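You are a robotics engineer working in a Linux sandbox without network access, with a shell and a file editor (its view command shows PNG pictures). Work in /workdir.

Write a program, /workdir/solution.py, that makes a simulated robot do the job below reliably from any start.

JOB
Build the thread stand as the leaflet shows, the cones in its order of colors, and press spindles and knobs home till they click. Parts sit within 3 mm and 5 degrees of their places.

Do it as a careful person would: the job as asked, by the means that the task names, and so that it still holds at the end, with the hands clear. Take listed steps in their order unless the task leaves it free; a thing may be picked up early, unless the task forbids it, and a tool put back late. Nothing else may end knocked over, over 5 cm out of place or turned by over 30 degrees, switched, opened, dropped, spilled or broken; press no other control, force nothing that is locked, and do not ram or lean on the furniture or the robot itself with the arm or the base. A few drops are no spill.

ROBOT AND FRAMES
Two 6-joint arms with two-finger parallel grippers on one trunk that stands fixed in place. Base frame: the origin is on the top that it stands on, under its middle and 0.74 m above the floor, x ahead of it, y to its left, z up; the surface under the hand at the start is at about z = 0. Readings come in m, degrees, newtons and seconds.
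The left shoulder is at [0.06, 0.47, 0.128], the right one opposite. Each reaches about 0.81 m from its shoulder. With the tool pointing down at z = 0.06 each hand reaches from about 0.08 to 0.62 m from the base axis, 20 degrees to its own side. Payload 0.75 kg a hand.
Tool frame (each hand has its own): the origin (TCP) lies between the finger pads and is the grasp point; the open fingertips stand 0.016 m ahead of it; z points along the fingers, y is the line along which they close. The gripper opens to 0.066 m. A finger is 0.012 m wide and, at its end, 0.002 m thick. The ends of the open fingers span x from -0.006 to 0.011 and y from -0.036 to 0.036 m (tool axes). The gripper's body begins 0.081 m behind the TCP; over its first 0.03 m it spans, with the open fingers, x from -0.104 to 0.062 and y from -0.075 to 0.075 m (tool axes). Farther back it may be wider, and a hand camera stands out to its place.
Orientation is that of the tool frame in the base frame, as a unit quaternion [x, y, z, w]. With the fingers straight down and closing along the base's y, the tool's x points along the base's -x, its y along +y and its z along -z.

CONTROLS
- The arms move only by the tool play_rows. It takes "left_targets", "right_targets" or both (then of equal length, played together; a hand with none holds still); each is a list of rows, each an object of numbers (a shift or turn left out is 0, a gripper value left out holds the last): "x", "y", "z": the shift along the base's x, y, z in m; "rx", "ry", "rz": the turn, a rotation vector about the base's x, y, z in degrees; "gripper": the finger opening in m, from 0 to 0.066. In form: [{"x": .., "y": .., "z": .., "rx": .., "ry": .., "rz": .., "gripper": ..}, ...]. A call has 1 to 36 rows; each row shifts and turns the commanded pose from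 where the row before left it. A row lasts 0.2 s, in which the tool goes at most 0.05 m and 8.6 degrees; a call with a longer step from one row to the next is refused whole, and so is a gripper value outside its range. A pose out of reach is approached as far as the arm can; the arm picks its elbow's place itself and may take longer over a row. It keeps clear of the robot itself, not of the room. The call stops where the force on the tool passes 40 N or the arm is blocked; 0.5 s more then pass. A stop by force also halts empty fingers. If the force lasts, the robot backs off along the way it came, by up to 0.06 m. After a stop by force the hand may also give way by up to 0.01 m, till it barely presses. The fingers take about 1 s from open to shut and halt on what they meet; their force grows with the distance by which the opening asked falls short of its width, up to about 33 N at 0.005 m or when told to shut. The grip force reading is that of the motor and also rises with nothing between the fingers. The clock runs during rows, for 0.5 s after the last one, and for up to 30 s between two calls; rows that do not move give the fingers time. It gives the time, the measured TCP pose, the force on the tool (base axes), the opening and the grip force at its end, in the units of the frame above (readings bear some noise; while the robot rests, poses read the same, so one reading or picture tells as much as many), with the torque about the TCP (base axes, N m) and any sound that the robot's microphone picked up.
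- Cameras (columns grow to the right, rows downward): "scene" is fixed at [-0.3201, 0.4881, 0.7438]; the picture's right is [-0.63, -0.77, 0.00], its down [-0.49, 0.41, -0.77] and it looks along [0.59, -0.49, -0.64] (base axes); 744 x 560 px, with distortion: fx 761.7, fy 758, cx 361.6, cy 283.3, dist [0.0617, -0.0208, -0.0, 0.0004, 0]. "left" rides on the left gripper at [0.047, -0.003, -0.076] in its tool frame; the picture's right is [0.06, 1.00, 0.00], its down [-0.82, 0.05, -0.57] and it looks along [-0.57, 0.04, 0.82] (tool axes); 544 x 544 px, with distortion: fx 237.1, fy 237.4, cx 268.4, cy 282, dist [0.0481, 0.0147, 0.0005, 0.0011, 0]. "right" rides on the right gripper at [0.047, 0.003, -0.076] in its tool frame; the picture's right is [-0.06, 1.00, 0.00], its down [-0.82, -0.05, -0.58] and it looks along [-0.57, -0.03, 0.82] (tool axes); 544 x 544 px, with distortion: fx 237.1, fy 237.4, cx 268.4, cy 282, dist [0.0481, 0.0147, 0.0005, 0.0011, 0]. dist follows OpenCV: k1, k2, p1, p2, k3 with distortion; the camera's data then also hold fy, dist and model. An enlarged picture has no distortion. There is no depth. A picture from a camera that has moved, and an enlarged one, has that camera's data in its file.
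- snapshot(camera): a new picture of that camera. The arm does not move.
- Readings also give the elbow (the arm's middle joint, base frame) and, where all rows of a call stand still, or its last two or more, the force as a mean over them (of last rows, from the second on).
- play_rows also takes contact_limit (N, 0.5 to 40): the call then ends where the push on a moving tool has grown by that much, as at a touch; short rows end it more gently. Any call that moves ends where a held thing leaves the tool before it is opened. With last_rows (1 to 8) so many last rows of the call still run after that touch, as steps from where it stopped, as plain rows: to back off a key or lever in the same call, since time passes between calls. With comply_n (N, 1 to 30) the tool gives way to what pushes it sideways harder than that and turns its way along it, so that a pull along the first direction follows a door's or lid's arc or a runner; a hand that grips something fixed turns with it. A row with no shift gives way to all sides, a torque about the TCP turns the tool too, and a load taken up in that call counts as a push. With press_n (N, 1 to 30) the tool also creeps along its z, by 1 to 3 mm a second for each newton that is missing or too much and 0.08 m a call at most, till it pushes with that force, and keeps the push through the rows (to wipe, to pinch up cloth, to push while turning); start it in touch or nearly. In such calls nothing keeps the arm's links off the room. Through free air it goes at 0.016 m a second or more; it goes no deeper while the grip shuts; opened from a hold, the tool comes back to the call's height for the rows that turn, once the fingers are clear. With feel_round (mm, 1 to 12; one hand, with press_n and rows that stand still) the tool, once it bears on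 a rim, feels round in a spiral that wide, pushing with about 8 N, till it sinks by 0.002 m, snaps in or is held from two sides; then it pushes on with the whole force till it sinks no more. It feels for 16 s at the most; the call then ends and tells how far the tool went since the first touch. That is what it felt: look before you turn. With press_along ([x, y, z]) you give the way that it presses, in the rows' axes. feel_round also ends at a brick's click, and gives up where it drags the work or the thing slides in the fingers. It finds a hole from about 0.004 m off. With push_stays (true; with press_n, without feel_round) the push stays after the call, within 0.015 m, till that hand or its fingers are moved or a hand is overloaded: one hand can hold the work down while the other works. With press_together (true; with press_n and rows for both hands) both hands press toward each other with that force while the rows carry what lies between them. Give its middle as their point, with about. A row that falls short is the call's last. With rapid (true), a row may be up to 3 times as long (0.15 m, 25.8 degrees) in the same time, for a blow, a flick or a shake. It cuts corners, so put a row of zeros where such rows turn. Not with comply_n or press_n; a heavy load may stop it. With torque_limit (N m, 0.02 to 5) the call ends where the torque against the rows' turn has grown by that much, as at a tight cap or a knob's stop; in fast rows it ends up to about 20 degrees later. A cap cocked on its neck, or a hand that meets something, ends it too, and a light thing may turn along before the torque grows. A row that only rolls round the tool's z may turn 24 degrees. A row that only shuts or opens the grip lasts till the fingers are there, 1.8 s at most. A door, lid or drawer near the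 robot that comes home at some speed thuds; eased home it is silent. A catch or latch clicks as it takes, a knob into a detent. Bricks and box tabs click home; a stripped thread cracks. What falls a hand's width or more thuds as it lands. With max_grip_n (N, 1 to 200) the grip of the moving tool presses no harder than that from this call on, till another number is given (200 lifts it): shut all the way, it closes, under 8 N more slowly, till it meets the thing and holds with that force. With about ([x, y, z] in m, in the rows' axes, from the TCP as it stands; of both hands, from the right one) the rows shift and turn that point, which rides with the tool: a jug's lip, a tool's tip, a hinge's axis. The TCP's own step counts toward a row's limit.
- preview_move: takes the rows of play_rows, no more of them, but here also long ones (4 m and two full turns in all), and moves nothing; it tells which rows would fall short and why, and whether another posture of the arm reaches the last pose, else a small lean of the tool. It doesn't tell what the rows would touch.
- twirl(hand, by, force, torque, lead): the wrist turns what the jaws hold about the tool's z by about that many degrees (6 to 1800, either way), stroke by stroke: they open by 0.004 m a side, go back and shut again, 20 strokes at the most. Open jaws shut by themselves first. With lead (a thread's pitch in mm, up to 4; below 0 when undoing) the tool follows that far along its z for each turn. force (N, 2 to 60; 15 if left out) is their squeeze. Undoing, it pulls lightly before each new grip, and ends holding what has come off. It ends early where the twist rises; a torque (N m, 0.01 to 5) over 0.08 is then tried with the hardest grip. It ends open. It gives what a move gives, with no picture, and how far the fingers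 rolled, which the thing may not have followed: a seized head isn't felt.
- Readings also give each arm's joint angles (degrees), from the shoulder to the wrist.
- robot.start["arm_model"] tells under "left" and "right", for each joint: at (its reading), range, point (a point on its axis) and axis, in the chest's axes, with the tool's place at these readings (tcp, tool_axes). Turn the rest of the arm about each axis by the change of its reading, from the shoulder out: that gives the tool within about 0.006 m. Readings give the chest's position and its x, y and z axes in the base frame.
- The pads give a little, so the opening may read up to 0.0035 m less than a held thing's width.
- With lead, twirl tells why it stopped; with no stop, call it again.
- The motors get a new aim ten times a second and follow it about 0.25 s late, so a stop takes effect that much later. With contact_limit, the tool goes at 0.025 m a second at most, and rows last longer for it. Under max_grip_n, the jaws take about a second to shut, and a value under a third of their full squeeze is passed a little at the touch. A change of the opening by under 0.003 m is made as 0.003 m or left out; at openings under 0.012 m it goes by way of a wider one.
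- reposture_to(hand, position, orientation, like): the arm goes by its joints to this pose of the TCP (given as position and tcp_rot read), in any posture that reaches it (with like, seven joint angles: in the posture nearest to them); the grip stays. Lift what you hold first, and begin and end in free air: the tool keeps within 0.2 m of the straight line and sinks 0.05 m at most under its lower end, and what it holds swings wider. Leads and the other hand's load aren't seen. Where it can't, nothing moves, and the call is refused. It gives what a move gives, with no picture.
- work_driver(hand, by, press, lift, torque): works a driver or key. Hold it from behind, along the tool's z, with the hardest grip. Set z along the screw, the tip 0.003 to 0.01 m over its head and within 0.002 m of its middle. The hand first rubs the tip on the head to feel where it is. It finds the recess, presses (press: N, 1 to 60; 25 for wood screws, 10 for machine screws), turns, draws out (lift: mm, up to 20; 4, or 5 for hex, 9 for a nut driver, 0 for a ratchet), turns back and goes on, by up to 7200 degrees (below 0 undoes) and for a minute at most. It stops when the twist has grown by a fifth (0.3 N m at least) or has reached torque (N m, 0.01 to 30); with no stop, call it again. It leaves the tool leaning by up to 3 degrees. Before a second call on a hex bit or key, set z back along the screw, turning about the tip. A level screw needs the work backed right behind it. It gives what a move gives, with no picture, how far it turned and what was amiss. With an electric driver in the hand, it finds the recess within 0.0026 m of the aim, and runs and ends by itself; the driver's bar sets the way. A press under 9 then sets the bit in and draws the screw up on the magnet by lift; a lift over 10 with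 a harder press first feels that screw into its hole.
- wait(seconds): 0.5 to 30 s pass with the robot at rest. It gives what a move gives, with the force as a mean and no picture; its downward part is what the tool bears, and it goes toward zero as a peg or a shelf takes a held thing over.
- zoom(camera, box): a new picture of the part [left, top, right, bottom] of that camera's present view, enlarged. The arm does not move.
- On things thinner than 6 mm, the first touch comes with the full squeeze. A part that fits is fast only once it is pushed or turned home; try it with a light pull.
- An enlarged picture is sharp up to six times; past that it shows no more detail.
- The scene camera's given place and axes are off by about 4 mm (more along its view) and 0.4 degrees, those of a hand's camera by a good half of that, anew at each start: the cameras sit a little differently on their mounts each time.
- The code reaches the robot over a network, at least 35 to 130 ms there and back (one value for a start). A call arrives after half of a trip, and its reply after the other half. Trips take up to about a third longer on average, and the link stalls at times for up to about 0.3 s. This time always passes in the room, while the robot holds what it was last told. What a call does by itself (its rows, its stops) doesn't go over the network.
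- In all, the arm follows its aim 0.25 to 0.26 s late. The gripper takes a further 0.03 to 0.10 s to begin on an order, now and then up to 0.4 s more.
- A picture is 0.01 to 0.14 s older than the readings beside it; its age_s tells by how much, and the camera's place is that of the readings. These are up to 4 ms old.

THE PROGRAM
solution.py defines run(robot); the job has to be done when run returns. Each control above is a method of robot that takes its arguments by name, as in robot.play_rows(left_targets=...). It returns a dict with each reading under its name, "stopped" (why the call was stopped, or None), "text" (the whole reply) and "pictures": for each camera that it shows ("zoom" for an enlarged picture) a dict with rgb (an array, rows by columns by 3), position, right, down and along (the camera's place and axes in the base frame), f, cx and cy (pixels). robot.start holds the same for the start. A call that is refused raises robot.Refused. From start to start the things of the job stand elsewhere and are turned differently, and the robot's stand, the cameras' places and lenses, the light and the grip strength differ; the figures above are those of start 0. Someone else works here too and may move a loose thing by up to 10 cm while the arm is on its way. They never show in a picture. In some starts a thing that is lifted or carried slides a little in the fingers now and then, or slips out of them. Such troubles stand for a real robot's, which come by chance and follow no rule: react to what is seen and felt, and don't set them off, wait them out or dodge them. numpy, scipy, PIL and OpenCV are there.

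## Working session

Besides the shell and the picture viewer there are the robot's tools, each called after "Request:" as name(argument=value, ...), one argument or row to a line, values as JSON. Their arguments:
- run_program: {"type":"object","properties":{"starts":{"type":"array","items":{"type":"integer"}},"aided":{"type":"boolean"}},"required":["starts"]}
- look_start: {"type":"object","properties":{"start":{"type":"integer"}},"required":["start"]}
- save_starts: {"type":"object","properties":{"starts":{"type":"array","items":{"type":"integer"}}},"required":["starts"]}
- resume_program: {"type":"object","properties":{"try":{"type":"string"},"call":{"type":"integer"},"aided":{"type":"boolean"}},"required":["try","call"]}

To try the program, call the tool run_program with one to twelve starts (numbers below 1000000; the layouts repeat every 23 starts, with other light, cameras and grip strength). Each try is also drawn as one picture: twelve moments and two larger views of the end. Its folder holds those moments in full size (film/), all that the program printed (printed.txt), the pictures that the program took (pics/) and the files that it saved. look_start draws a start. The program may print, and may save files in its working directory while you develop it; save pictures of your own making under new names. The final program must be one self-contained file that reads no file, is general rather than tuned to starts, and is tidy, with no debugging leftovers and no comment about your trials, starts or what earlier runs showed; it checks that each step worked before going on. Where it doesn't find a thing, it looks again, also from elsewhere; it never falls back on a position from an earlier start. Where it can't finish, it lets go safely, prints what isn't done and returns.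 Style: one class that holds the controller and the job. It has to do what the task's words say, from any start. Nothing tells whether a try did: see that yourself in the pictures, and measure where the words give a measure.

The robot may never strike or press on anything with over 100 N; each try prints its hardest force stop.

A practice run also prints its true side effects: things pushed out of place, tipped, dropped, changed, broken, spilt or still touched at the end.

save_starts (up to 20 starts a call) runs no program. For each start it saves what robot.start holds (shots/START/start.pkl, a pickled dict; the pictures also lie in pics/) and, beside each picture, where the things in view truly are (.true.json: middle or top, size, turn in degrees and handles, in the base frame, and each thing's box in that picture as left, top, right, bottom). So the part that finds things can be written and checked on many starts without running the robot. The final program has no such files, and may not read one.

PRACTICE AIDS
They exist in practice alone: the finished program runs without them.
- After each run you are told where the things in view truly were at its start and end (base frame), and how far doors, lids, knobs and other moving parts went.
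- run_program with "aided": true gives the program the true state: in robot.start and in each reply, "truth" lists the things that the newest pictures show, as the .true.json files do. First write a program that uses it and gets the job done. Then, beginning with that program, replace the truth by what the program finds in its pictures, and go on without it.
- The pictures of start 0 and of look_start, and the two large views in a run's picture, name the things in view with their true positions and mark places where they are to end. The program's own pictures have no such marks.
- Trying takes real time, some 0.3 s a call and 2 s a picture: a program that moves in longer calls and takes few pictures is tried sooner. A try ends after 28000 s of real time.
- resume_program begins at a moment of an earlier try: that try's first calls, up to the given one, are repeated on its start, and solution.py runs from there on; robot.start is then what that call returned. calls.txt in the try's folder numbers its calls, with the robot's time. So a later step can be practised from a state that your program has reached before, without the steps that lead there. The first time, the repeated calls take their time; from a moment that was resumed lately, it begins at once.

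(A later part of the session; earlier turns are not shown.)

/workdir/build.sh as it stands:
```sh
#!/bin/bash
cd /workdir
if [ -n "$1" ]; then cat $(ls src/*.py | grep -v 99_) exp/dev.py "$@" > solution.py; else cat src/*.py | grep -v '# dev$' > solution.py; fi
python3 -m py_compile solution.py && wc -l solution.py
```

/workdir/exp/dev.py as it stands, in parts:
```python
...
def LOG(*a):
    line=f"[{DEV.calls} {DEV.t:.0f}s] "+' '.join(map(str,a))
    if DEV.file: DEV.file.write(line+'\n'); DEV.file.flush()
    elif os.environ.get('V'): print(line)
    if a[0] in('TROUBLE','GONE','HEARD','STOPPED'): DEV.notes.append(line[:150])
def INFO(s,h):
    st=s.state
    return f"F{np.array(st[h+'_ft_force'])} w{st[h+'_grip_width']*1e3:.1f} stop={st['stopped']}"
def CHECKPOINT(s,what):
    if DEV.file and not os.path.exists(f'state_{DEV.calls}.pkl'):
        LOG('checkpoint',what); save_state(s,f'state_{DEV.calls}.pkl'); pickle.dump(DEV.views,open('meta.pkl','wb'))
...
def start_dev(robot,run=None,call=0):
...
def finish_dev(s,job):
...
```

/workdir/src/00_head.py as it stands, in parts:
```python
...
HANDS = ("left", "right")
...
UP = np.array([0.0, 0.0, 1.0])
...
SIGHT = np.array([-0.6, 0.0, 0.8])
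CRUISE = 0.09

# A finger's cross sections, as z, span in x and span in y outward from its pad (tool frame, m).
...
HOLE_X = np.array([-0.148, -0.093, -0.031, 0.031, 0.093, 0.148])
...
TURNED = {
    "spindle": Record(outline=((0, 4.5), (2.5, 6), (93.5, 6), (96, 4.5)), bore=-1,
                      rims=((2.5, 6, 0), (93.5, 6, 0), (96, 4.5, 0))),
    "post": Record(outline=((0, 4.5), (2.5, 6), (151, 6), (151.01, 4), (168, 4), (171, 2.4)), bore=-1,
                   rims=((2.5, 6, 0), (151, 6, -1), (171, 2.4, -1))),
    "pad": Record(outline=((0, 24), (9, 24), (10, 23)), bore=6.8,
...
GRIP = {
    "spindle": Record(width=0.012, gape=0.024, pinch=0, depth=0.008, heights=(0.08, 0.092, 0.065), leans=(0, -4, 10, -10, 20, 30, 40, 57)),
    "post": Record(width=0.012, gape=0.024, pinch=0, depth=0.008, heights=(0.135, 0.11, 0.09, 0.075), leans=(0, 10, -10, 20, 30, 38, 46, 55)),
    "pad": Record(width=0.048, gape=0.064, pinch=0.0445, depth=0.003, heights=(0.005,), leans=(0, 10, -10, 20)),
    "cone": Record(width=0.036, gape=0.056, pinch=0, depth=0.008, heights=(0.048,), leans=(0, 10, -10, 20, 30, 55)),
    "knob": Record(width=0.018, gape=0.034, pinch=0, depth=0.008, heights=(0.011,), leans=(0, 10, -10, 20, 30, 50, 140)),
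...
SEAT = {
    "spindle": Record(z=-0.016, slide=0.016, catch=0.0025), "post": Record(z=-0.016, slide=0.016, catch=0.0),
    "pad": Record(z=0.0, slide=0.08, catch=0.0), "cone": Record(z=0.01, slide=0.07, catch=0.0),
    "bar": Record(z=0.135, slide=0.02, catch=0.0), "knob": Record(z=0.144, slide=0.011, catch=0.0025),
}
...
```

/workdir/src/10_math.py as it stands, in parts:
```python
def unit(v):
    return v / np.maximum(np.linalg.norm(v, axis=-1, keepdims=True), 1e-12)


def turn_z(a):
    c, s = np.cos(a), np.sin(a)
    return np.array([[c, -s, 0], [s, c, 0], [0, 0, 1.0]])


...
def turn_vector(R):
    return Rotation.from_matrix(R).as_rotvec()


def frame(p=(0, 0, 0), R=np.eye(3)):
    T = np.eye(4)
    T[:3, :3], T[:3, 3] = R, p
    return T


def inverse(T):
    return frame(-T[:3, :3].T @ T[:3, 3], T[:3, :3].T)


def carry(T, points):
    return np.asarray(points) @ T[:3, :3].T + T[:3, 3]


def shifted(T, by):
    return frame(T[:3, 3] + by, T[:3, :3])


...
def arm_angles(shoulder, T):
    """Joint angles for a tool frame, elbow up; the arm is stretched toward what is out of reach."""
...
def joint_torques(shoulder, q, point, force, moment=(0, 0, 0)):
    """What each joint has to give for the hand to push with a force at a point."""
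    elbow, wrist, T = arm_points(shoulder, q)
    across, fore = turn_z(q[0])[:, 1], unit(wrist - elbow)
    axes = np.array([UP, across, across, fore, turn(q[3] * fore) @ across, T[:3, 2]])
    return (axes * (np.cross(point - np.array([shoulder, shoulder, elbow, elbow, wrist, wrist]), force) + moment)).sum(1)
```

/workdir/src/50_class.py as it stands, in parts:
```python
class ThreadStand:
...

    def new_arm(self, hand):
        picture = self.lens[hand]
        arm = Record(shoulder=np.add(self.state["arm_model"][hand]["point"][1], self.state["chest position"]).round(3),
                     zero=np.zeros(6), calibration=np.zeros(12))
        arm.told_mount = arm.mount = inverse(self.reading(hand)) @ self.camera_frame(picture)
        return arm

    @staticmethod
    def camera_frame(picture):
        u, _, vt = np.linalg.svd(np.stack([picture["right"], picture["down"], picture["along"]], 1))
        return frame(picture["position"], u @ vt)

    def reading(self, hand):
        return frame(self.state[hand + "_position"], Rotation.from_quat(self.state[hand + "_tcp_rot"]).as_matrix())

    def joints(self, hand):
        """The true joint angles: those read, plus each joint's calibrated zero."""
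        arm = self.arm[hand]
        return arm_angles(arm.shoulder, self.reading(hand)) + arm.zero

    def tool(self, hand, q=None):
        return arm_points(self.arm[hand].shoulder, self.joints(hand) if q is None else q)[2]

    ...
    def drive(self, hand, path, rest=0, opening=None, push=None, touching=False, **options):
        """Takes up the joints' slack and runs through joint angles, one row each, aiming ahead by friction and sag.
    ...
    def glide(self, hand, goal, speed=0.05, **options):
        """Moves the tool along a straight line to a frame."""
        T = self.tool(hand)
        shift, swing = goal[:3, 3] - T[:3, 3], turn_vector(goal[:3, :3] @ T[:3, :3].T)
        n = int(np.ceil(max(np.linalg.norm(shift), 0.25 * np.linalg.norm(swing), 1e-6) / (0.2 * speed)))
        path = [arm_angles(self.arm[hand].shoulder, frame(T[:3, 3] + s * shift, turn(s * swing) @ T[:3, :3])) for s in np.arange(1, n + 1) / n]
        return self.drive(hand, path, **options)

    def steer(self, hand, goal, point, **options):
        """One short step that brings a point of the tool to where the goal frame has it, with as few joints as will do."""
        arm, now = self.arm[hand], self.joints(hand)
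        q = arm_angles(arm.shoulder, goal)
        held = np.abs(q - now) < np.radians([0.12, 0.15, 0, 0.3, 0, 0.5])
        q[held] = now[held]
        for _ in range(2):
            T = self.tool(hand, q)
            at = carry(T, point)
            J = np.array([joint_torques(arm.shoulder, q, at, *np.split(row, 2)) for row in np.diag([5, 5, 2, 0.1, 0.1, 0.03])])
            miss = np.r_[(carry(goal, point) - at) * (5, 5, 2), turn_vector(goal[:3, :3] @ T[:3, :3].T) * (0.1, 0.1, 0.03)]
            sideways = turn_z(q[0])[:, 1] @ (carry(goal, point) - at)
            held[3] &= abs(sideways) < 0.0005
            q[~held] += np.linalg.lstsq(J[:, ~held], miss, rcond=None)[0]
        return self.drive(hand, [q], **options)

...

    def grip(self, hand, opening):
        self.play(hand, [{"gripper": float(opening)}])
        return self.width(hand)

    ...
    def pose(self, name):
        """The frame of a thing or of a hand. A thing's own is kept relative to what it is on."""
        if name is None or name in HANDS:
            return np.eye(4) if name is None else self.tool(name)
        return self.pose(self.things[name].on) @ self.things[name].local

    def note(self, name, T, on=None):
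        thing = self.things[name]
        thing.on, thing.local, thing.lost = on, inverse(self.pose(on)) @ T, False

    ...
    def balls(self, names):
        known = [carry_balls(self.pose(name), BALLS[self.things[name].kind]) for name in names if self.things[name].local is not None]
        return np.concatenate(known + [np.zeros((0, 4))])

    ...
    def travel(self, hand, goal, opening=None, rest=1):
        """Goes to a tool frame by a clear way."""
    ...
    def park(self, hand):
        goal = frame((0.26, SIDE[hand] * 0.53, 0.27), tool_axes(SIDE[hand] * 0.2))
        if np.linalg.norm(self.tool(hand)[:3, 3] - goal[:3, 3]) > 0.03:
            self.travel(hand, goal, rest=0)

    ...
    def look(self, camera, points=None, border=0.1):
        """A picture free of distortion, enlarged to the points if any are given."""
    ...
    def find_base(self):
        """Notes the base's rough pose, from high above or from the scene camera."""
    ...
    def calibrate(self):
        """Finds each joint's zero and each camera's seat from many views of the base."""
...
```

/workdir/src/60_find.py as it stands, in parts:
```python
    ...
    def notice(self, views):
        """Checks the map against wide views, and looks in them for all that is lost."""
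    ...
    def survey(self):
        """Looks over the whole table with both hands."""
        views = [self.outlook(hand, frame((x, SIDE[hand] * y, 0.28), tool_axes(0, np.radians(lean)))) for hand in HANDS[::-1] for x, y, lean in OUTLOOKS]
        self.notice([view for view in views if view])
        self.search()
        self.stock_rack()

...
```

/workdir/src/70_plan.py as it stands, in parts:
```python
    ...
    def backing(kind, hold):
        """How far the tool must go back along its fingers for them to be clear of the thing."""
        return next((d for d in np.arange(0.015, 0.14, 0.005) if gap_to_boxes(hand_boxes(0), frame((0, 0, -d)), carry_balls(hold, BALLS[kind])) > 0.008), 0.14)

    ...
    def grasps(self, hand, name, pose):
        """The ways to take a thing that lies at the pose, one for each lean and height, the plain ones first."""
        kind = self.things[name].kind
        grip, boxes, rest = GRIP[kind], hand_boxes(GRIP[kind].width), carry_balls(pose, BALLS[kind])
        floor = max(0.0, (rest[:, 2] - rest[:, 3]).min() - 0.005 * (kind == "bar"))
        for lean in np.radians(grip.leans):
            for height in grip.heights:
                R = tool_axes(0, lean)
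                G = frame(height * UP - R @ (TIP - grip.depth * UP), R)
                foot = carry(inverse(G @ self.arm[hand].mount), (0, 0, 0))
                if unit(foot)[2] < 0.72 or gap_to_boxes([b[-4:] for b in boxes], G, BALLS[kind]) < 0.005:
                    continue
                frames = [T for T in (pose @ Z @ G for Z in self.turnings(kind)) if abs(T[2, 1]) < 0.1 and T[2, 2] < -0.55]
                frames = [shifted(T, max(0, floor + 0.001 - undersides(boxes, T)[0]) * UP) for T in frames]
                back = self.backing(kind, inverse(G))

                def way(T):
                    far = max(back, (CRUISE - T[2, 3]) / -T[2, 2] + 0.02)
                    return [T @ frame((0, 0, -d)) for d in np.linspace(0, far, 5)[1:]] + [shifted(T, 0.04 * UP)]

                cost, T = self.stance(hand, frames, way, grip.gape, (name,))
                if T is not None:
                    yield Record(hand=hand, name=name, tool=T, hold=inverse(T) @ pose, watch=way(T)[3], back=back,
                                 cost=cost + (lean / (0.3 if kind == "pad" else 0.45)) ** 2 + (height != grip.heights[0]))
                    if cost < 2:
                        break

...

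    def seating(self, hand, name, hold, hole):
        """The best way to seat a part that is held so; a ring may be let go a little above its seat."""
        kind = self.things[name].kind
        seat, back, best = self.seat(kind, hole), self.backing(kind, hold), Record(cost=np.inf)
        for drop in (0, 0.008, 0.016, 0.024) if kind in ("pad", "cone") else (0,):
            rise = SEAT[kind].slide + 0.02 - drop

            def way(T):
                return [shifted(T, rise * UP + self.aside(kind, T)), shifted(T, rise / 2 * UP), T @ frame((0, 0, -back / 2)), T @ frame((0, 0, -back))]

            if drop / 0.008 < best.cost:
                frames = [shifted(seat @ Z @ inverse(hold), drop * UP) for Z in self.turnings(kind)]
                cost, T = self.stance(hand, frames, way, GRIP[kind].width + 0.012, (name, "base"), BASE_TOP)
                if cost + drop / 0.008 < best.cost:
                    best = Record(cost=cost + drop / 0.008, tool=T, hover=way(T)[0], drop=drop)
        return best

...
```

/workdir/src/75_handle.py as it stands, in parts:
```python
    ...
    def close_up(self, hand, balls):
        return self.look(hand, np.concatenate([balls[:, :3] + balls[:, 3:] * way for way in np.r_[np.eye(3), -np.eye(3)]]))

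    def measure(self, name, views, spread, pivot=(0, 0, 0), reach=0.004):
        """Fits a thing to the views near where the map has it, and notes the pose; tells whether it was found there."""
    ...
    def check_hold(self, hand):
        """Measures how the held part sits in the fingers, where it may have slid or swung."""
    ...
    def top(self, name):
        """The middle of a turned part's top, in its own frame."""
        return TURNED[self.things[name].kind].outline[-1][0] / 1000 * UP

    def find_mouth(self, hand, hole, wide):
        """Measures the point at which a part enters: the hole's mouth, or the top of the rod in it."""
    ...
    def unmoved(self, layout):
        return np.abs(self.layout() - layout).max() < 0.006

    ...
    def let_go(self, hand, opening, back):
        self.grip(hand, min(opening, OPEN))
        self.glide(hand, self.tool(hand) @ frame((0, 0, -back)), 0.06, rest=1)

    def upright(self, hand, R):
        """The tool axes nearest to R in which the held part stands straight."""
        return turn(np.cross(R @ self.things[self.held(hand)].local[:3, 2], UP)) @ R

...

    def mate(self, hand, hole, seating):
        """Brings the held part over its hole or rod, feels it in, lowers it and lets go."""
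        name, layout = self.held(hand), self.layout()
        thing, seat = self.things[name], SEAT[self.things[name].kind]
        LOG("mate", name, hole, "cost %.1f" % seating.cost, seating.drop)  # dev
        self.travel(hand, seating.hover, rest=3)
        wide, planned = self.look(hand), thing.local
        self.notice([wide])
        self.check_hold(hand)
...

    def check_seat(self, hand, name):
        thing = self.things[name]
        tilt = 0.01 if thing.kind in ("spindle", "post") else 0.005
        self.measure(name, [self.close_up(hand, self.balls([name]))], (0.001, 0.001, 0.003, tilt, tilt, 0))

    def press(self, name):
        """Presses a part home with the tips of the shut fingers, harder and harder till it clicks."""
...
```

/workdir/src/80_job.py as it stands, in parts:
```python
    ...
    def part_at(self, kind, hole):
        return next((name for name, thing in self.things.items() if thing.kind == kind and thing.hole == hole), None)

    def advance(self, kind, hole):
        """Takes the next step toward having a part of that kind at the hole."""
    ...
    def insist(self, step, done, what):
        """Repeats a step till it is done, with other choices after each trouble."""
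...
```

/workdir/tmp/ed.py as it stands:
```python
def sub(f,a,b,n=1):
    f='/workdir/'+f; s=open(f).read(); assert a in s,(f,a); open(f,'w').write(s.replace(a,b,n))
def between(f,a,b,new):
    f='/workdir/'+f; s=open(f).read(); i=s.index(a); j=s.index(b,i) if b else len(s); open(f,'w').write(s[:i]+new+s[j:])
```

```bash
cd /workdir && cat > tmp/e1.py <<'EOF'
exec(open('/workdir/tmp/ed.py').read())
between('src/50_class.py','    def steer(','    def grip(','''    def steer(self, hand, goal, points, **options):
        """One short step that brings points of the tool to where the goal frame has them, with as few joints as will do."""
        arm, now, points = self.arm[hand], self.joints(hand), np.atleast_2d(points)
        q = arm_angles(arm.shoulder, goal)
        held = np.abs(q - now) < np.radians([0.12, 0.15, 0, 0.3, 0, 0.5 / len(points) ** 2])
        q[held] = now[held]
        shift, swing = np.diag([5, 5, 2]), np.diag([0.1, 0.1, 0.03])
        for _ in range(2):
            T = self.tool(hand, q)
            at = carry(T, points)
            due = carry(goal, points) - at
            J = np.array([joint_torques(arm.shoulder, q, p, force) for p in at for force in shift]
                         + [joint_torques(arm.shoulder, q, at[0], np.zeros(3), moment) for moment in swing])
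            miss = np.r_[(due @ shift).ravel(), swing @ turn_vector(goal[:3, :3] @ T[:3, :3].T)]
            held[3] &= abs(turn_z(q[0])[:, 1] @ due.mean(0)) < 0.0005
            q[~held] += np.linalg.lstsq(J[:, ~held], miss, rcond=None)[0]
        return self.drive(hand, [q], **options)

    def miss(self, hand, goal, points):
        return carry(self.tool(hand), points) - carry(goal, points)

    def settle(self, hand, goal, points, within, tries=10):
        """Nudges the tool till points of it lie where the goal frame has them, judged mainly across the table."""
        for _ in range(tries):
            if np.linalg.norm(self.miss(hand, goal, points) * (1, 1, 0.35), axis=-1).max() < within:
                break
            self.steer(hand, goal, points)

''')
sub('src/70_plan.py','''                foot = carry(inverse(G @ self.arm[hand].mount), (0, 0, 0))
                if unit(foot)[2] < 0.72 or''','''                mouth = carry(inverse(G @ self.arm[hand].mount), -HOVER * UP)
                if unit(mouth)[2] < 0.705 or''')
between('src/70_plan.py','''    @staticmethod
    def aside(''','    def seating(','''    def aside(self, hand, kind, hold, T):
        """The shift that takes a part, held so over its seat, out of the camera's line of sight to the mouth."""
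        if kind == "bar":
            return -0.028 * np.sign(T[0, 1]) * T[:3, 1]
        ahead, eye = unit(np.cross(T[:3, 1], UP)), T[:3, :3] @ (self.arm[hand].mount - hold)[:3, 3]
        radius = max(r for _, r in TURNED[kind].outline) / 1000
        return max(radius + 0.008 + HOVER * (eye @ ahead) / (eye[2] + HOVER), 0) * ahead

''')
sub('src/70_plan.py','rise = SEAT[kind].slide + 0.02 - drop','rise = SEAT[kind].slide + HOVER - drop')
sub('src/70_plan.py','self.aside(kind, T)','self.aside(hand, kind, hold, T)')
sub('src/00_head.py','CRUISE = 0.09\n','CRUISE, HOVER = 0.09, 0.02\n')
sub('src/00_head.py','heights=(0.135, 0.11, 0.09, 0.075)','heights=(0.135, 0.12, 0.105, 0.09, 0.075)')
between('src/75_handle.py','    def mate(','    def check_seat(','''    def alignment(self, hand, hole, R, wide):
        """The tool frame, turned about as R, at which the held part begins to enter, and its points that do."""
        name, R = self.held(hand), self.upright(hand, R)
        hold = self.things[name].local
        if name != "bar":
            return frame(self.find_mouth(hand, hole, wide) - R @ hold[:3, 3], R), hold[None, :3, 3]
        self.find_mouth(hand, 5 * int(R[:, 0] @ self.pose("base")[:3, 0] < 0), wide)
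        tips = np.array([carry(self.pose(rod), self.top(rod)) for rod in map(self.rod_in, (0, 5))])
        along, wanted = R @ hold[:3, 0], unit(tips[1] - tips[0])
        R = turn_z(np.cross(along, wanted)[2] / (along @ wanted)) @ R
        return frame(tips.mean(0) - R @ hold[:3, 3], R), carry(hold, np.outer(HOLE_X[::5], (1, 0, 0)))

    def enter(self, hand, goal, feet):
        """Brings the feet down just past the goal frame; tells whether they went in."""
        trace = []  # dev
        for height in (0.0065, 0.004, 0.002):
            self.steer(hand, shifted(goal, height * UP), feet)
        self.settle(hand, shifted(goal, 0.002 * UP), feet, 0.0007 + 0.0002 * len(feet))
        trace.append(self.miss(hand, goal, feet).ravel() * 1e3)  # dev
        for height, due in ((-0.002, 9), (-0.006, -0.0008), (-0.008, -0.0033)):
            self.steer(hand, shifted(goal, height * UP), feet, touching=True)
            trace.append(self.miss(hand, goal, feet).ravel() * 1e3)  # dev
            reached = self.miss(hand, goal, feet)[:, 2].mean()
            if not -0.0037 < reached < due:
                break
        LOG("  try", *np.round(trace, 1))  # dev
        return reached < -0.0037

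    def mate(self, hand, hole, seating):
        """Brings the held part over its hole or rod, feels it in, lowers it and lets go."""
        name, layout = self.held(hand), self.layout()
        thing, seat = self.things[name], SEAT[self.things[name].kind]
        LOG("mate", name, hole, "cost %.1f" % seating.cost, seating.drop)  # dev
        self.travel(hand, seating.hover, rest=3)
        wide, planned = self.look(hand), thing.local
        self.notice([wide])
        self.check_hold(hand)
        if not self.unmoved(layout) or np.abs(thing.local - planned)[:3, 2:].max(0) @ (1, 12) > 0.12:
            return
        goal, feet = self.alignment(hand, hole, seating.tool[:3, :3], wide)
        self.glide(hand, shifted(goal, 0.009 * UP), 0.04)
        if not any(self.enter(hand, shifted(goal, self.luck.normal(0, doubt * (1 + self.unrest / 2), 3) * (1, 1, 0)), feet) for doubt in (0, 0.0003)):
            self.glide(hand, shifted(goal, HOVER * UP), 0.04)
            raise RuntimeError(f"the {name} did not go in")
        seated = shifted(goal, (seat.catch + seating.drop - seat.slide) * UP)
        for _ in range(3):
            self.glide(hand, shifted(seated, -0.001 * UP), 0.03, touching=True, rest=1)
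            short = self.miss(hand, seated, feet)[:, 2].mean()
            if short < 0.002:
                break
        LOG("  lowered", self.miss(hand, seated, feet).ravel() * 1e3, INFO(self, hand))  # dev
        if name == "bar" and short > 0.006:
            self.glide(hand, shifted(goal, HOVER * UP), 0.02)
            raise RuntimeError("the bar is not on both posts")
        back = self.backing(thing.kind, thing.local)
        self.note(name, shifted(self.seat(thing.kind, hole), seat.catch * UP), "base")
        thing.hole = hole
        self.let_go(hand, GRIP[thing.kind].width + 0.012, back)
        self.check_seat(hand, name)

''')
sub('src/75_handle.py','''        tilt = 0.01 if thing.kind in ("spindle", "post") else 0.005
        self.measure(name, [self.close_up(hand, self.balls([name]))], (0.001, 0.001, 0.003, tilt, tilt, 0))''','''        tilt = 0.01 if thing.kind in ("spindle", "post") else 0.005
        self.measure(name, [self.close_up(hand, self.balls([name]))], (0.001, 0.001, 0.003, tilt, tilt, 0.01 * (name == "bar")))''')
EOF
python3 tmp/e1.py && cat > exp/j1.py <<'EOF'
STOP_AT=None
def run(robot):
    s=start_dev(robot,'035_start0',455)
    finish_dev(s,s.build)
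EOF
./build.sh exp/j1.py; sed -n '225,232p;450,458p' runs/035_start0/calls.txt | cut -c1-100
```

```text
1633 solution.py
225 368.3 s play_rows
226 369.3 s play_rows
227 370.5 s play_rows
228 372.6 s play_rows
229 383.5 s play_rows
230 383.6 s zoom
231 383.8 s zoom
232 386.2 s play_rows
450 703.1 s play_rows
451 704.3 s play_rows
452 707.9 s play_rows
453 709.4 s play_rows
454 711.4 s play_rows
455 711.5 s zoom
456 717.1 s play_rows
457 717.2 s zoom
458 717.3 s zoom
```

Request:
resume_program(
  try="035_start0",
  call=455,
)

```text
start 0: the program ran to its end; ended at 940 s after 158 calls; force stops 0; side effects: none; picture: runs/036_start0/film.png
truly, at the start (base frame, m): thread stand base middle [0.269, 0.007, 0.011], turned -92.0 degrees; felt pad middle [0.379, -0.1, 0.005], turned 95.0 degrees; embroidery cone middle [0.373, 0.015, 0.035], turned 2.0 degrees; felt pad middle [0.424, -0.404, 0.005], turned -24.0 degrees; embroidery cone middle [0.104, 0.11, 0.035], turned 20.0 degrees; felt pad middle [0.418, -0.273, 0.005], turned 145.0 degrees; embroidery cone middle [0.393, -0.185, 0.035], turned -100.0 degrees; felt pad middle [0.02, -0.132, 0.005], turned 139.0 degrees; embroidery cone middle [0.255, -0.258, 0.035], turned 167.0 degrees; thread guide bar middle [0.449, 0.023, 0.017], turned -87.0 degrees; guide post middle [0.281, 0.314, 0.091], turned -117.0 degrees; guide post middle [0.241, 0.233, 0.091], turned -117.0 degrees; spindle middle [0.242, 0.334, 0.053], turned -117.0 degrees; spindle middle [0.222, 0.293, 0.053], turned -117.0 degrees; spindle middle [0.202, 0.253, 0.053], turned -117.0 degrees; spindle middle [0.261, 0.274, 0.053], turned -117.0 degrees
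truly, at the end (base frame, m): thread stand base middle [0.269, 0.007, 0.011], turned -92.0 degrees; felt pad middle [0.272, -0.087, 0.026], turned 100.0 degrees; embroidery cone middle [0.279, 0.099, 0.066], turned 5.0 degrees; felt pad middle [0.276, 0.037, 0.026], turned -96.0 degrees; embroidery cone middle [0.277, 0.037, 0.066], turned 39.0 degrees; felt pad middle [0.274, -0.024, 0.026], turned 127.0 degrees; embroidery cone middle [0.275, -0.024, 0.066], turned -14.0 degrees; felt pad middle [0.278, 0.099, 0.026], turned -161.0 degrees; embroidery cone middle [0.272, -0.087, 0.066], turned 168.0 degrees; thread guide bar middle [0.276, 0.007, 0.161], turned -92.0 degrees; guide post middle [0.271, -0.141, 0.092], turned -154.0 degrees; guide post middle [0.28, 0.154, 0.092], turned -126.0 degrees; spindle middle [0.272, -0.086, 0.054], turned -125.0 degrees; spindle middle [0.276, 0.038, 0.054], turned -149.0 degrees; spindle middle [0.274, -0.024, 0.054], turned -163.0 degrees; spindle middle [0.278, 0.1, 0.054], turned -34.0 degrees

finished calls 613 cpu 9
```

```bash
cd /workdir && cut -c1-220 runs/036_start0/log.txt
```

```text
[455 0s] checkpoint put a spindle in place
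[455 0s] pick post 1 left lean 38 cost 3.8 
[457 718s]   measure post 1 0.68 107 [0.25 0.64 0.44] [0.01 0.08] [0.23 0.24 0.08]
[460 721s]   at grasp [-0.39  0.27 -0.33]
[461 722s]   width 10.7 33.2
[463 725s]   hold post 1 0.82 112 moved [ 0.27  0.3  -1.28] [-0.   -0.23  0.  ] w 10.7
[463 725s] mate post 1 5 cost 0.1 0
[467 734s]   hold post 1 0.72 98 moved [-0.06 -1.43  0.33] [ 0.05  0.8  -0.03] w 10.7
[468 734s]   measure base 1.0 72 [-0.28  0.01  0.01] [-0.   -0.02] [0.18 0.07 0.32]
[482 752s]   try [-0.2 -0.3  2. ] [-0.4  0.4 -1.5] [-0.9 -0.1 -5. ]
[483 753s]   lowered [-0.7   0.39  0.66] F[ 1.2 -1.6  4.3] w10.7 stop=None
[486 756s]   measure post 1 0.69 109 [ 0.39 -0.19 -0.03] [-0.15 -0.06] [0.63 0.18 0.07]
[486 756s] checkpoint put a post in place
[486 756s] pick post 2 left lean 0 cost 0.0 
[488 763s]   measure post 2 0.73 114 [-0.76  0.49  0.94] [-0.1  -0.02] [0.14 0.13 0.57]
[490 765s]   at grasp [0.2  0.49 0.32]
[491 766s]   width 10.7 32.6
[493 769s]   hold post 2 0.68 86 moved [ 0.4  -0.49 -0.85] [0.32 0.23 0.  ] w 10.7
[493 769s] mate post 2 0 cost 0.0 0
[496 774s]   hold post 2 0.72 92 moved [ 0.06 -0.   -0.04] [-0.01  0.01 -0.  ] w 10.7
[497 774s]   measure base 0.99 186 [ 0.19 -0.2   1.31] [ 0.01 -0.02] [0.04 0.05 0.3 ]
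[503 782s]   try [ 0.4 -0.1  2.7] [ 0.5 -0.  -1.3] [ 0.5  0.6 -6.8]
[504 783s]   lowered [ 0.73 -1.32  0.99] F[ 1.5 -2.   9.2] w10.7 stop=None
[507 787s]   measure post 2 0.73 116 [-0.1  -0.37  0.33] [-0.23  0.17] [0.34 0.29 0.59]
[507 787s] checkpoint put a post in place
[507 787s] pick bar left lean 20 cost 0.9 
[509 792s]   measure bar 0.95 190 [1.24 0.86 2.05] [-0.   -0.04] [0.19 0.03 0.26]
[512 794s]   measure bar 0.78 153 [0.07 0.51 0.31] [-0.   -0.09] [0.14 0.03 0.16]
[515 797s]   at grasp [ 0.36 -0.    0.65]
[516 798s]   width 21.1 33.3
[518 801s]   hold bar 0.8 144 moved [ 0.21 -0.16 -0.2 ] [ 0.09  0.13 -0.03] w 21.1
[518 801s] mate bar 0 cost 0.1 0
[521 808s]   hold bar 0.84 152 moved [-0.07 -0.02  0.13] [ 0.03  0.16 -0.01] w 21.1
[522 808s]   measure base 0.79 44 [-0.35  0.02 -0.04] [0. 0.] [3.   0.55 1.97]
[522 808s]   measure post 1 0.44 47 [-0.07  0.02  0.08] [-0.13  0.24] [0.39 0.3  0.39]
[528 816s]   try [0.7 0.1 2.3 0.8 0.1 1.9] [ 0.3 -0.1 -2.5 -0.3 -0.1 -2.9] [-0.2 -0.2 -4.9  0.4 -0.2 -5.8]
[529 818s]   lowered [ 0.3  -0.21 -0.92  0.25 -0.21 -0.88] F[ 0.9 -3.3  6.2] w21.1 stop=None
[532 821s]   measure bar 0.91 173 [ 0.23 -0.86 -0.98] [ 0.01 -0.12] [0.14 0.05 0.15]
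[532 821s] checkpoint put a bar in place
[532 821s] pick knob 1 left lean 0 cost 2.2 
[534 830s]   measure knob 1 0.81 92 [ 0.64  0.36 -0.74] [-0.05 -0.02] [0.03 0.1  0.4 ]
[537 832s]   measure knob 1 0.74 84 [0.15 0.11 0.09] [-0.08 -0.01] [0.03 0.11 0.26]
[540 835s]   at grasp [-0.11  0.07  0.03]
[541 836s]   width 16.6 33.2
[543 839s]   hold knob 1 0.73 43 moved [ 0.68  0.15 -0.07] [ 0.05 -0.16  0.  ] w 16.6
[543 839s] mate knob 1 0 cost 2.7 0
[546 844s]   hold knob 1 0.69 41 moved [ 0.02  0.01 -0.06] [ 0.07  0.02 -0.  ] w 16.6
[547 844s]   measure base 0.94 211 [ 0.83 -0.27 -1.01] [ 0.03 -0.13] [0.04 0.04 0.18]
[547 844s]   measure post 2 0.52 52 [-0.15  0.05  0.16] [-0.07 -0.09] [0.31 0.08 0.46]
[553 852s]   try [ 0.  -0.   2.5] [-0.5 -0.3 -3. ] [-1.1 -0.  -7.4]
[554 854s]   lowered [-0.41 -0.99 -0.95] F[-1.6  2.3  0.1] w16.6 stop=None
[557 856s]   measure knob 1 0.61 70 [-0.67 -1.11 -1.05] [-0.02  0.03] [0.12 0.04 0.28]
[557 856s] checkpoint put a knob in place
[557 856s] pick knob 2 right lean 0 cost 2.1 
[560 866s]   measure knob 2 0.81 92 [-0.33  0.31 -1.29] [ 0.03 -0.01] [0.1  0.03 0.4 ]
[563 868s]   measure knob 2 0.82 93 [-0.03  0.3  -0.12] [ 0.05 -0.  ] [0.11 0.03 0.26]
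[570 877s]   at grasp [ 0.11  0.23 -0.63]
[571 878s]   width 16.299999999999997 33.3
[573 880s]   hold knob 2 0.81 47 moved [ 0.14 -0.69 -0.03] [0.09 0.03 0.  ] w 16.3
[573 880s] mate knob 2 5 cost 2.4 0
[576 886s]   hold knob 2 0.71 41 moved [-0.03 -0.    0.04] [0.04 0.02 0.  ] w 16.3
[577 886s]   measure base 0.88 192 [-1.06 -0.64 -0.01] [ 0.03 -0.09] [0.04 0.04 0.2 ]
[577 886s]   measure post 1 0.68 62 [-0.37  0.39  0.14] [0.29 0.41] [0.32 0.1  0.46]
[583 894s]   try [-0.7  0.2  2.9] [-0.7  0.  -1.1] [-0.3  0.  -6.1]
[584 896s]   lowered [ 0.34 -0.61  0.31] F[3.3 3.5 3.1] w16.3 stop=None
[587 898s]   measure knob 2 0.74 84 [ 0.87  0.6  -1.38] [ 0.15 -0.08] [0.11 0.04 0.28]
[587 898s] checkpoint put a knob in place
[587 898s] press knob 1 left cost 5.3
[591 908s]   measure base 0.9 140 [0.46 1.05 1.06] [-0.01 -0.01] [0.13 0.1  0.72]
[591 908s]   measure knob 1 0.79 75 [ 0.66 -0.07 -0.52] [-0.21  0.04] [0.09 0.08 0.39]
[596 914s]   push 12 [-0.64 -0.2  -0.21] F[-4.5  4.5 10.5] w0.0 stop=None 0
[597 916s]   push 22 [-0.62  0.02 -0.32] F[ 2.6 -3.  20.4] w0.0 stop=None 0
[598 916s]   push 28 [ 0.62  0.37 -0.2 ] F[ 2.5 -2.8 24.9] w0.0 stop=None 0
[599 918s]   push 33 [ 0.39  1.13 -1.23] F[ 0.5  1.6 26.7] w0.0 stop=None 1
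[601 921s] checkpoint press the knob 1 home
[601 921s] press knob 2 right cost 5.2
[605 929s]   measure base 0.92 130 [-0.53 -1.14 -1.16] [ 0.01 -0.01] [0.17 0.08 0.47]
[605 929s]   measure knob 2 0.75 71 [-0.18 -0.08  0.46] [ 0.03 -0.23] [0.09 0.07 0.39]
[610 935s]   push 12 [ 0.56 -1.46 -0.66] F[-1.6 -4.6  7.1] w0.0 stop=None 0
[611 936s]   push 22 [-0.4  -1.32 -1.78] F[ 3.   3.8 19.5] w0.0 stop=None 1
[613 940s] checkpoint press the knob 2 home
[613 940s] finished
```

View /workdir/runs/036_start0/film.png

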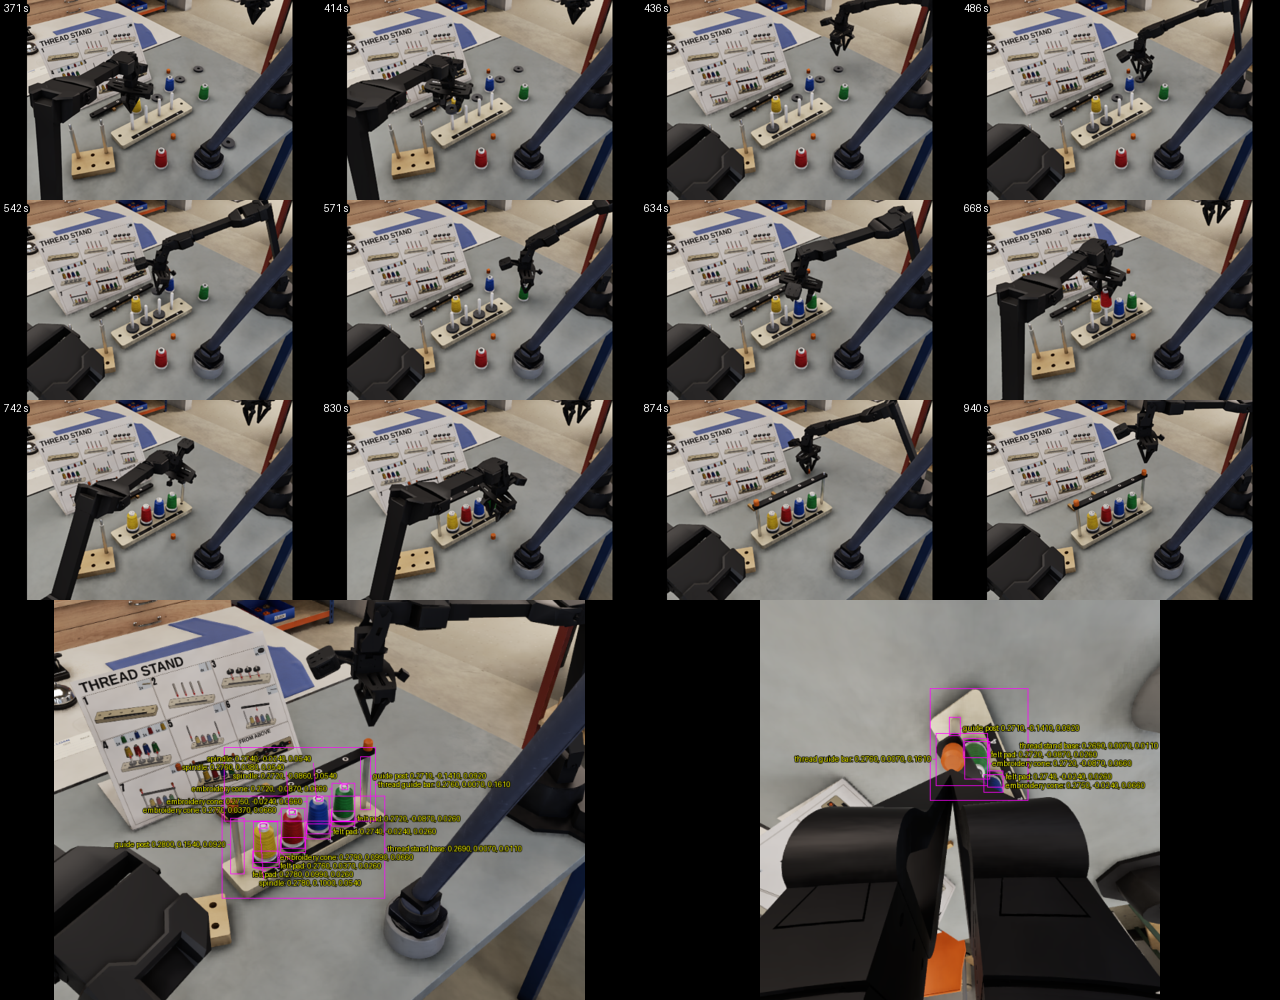

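```bash
cd /workdir && cat > tmp/e1.py <<'EOF'
exec(open('/workdir/tmp/ed.py').read())
between('src/80_job.py','    def build(self):',None,'''    def prepare(self):
        self.find_base()
        self.calibrate()
        CHECKPOINT(self, "calibrated")  # dev
        self.survey()
        CHECKPOINT(self, "surveyed")  # dev

    def build(self):
        rising = np.argsort(carry(self.pose("base"), np.outer(HOLE_X, (1, 0, 0)))[:, 1])
        inner, ends = list(rising[1:5]), list(rising[::5])
        for kind, holes in (("spindle", inner), ("pad", inner[::-1]), ("cone", inner), ("post", ends), ("bar", [0]), ("knob", ends[::-1])):
            if kind == STOP_AT: return  # dev
            for hole in holes:
                self.insist(lambda: self.advance(kind, hole), lambda: self.part_at(kind, hole), f"put a {kind} in place")
            for name in [self.part_at(kind, hole) for hole in holes if SEAT[kind].catch]:
                self.insist(lambda: self.press(name), lambda: self.things[name].home, f"press the {name} home")
''')
EOF
python3 tmp/e1.py && cat > exp/full.py <<'EOF'
def run(robot):
    s=start_dev(robot)
    def job():
        s.prepare(); s.build()
        for h in HANDS: s.park(h)
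    finish_dev(s,job)
EOF
./build.sh exp/full.py; df -h /workdir | tail -1; du -sh runs
```

```text
1637 solution.py
/dev/vda        252G  2.9G   79G   4% /
1.4G	runs
```

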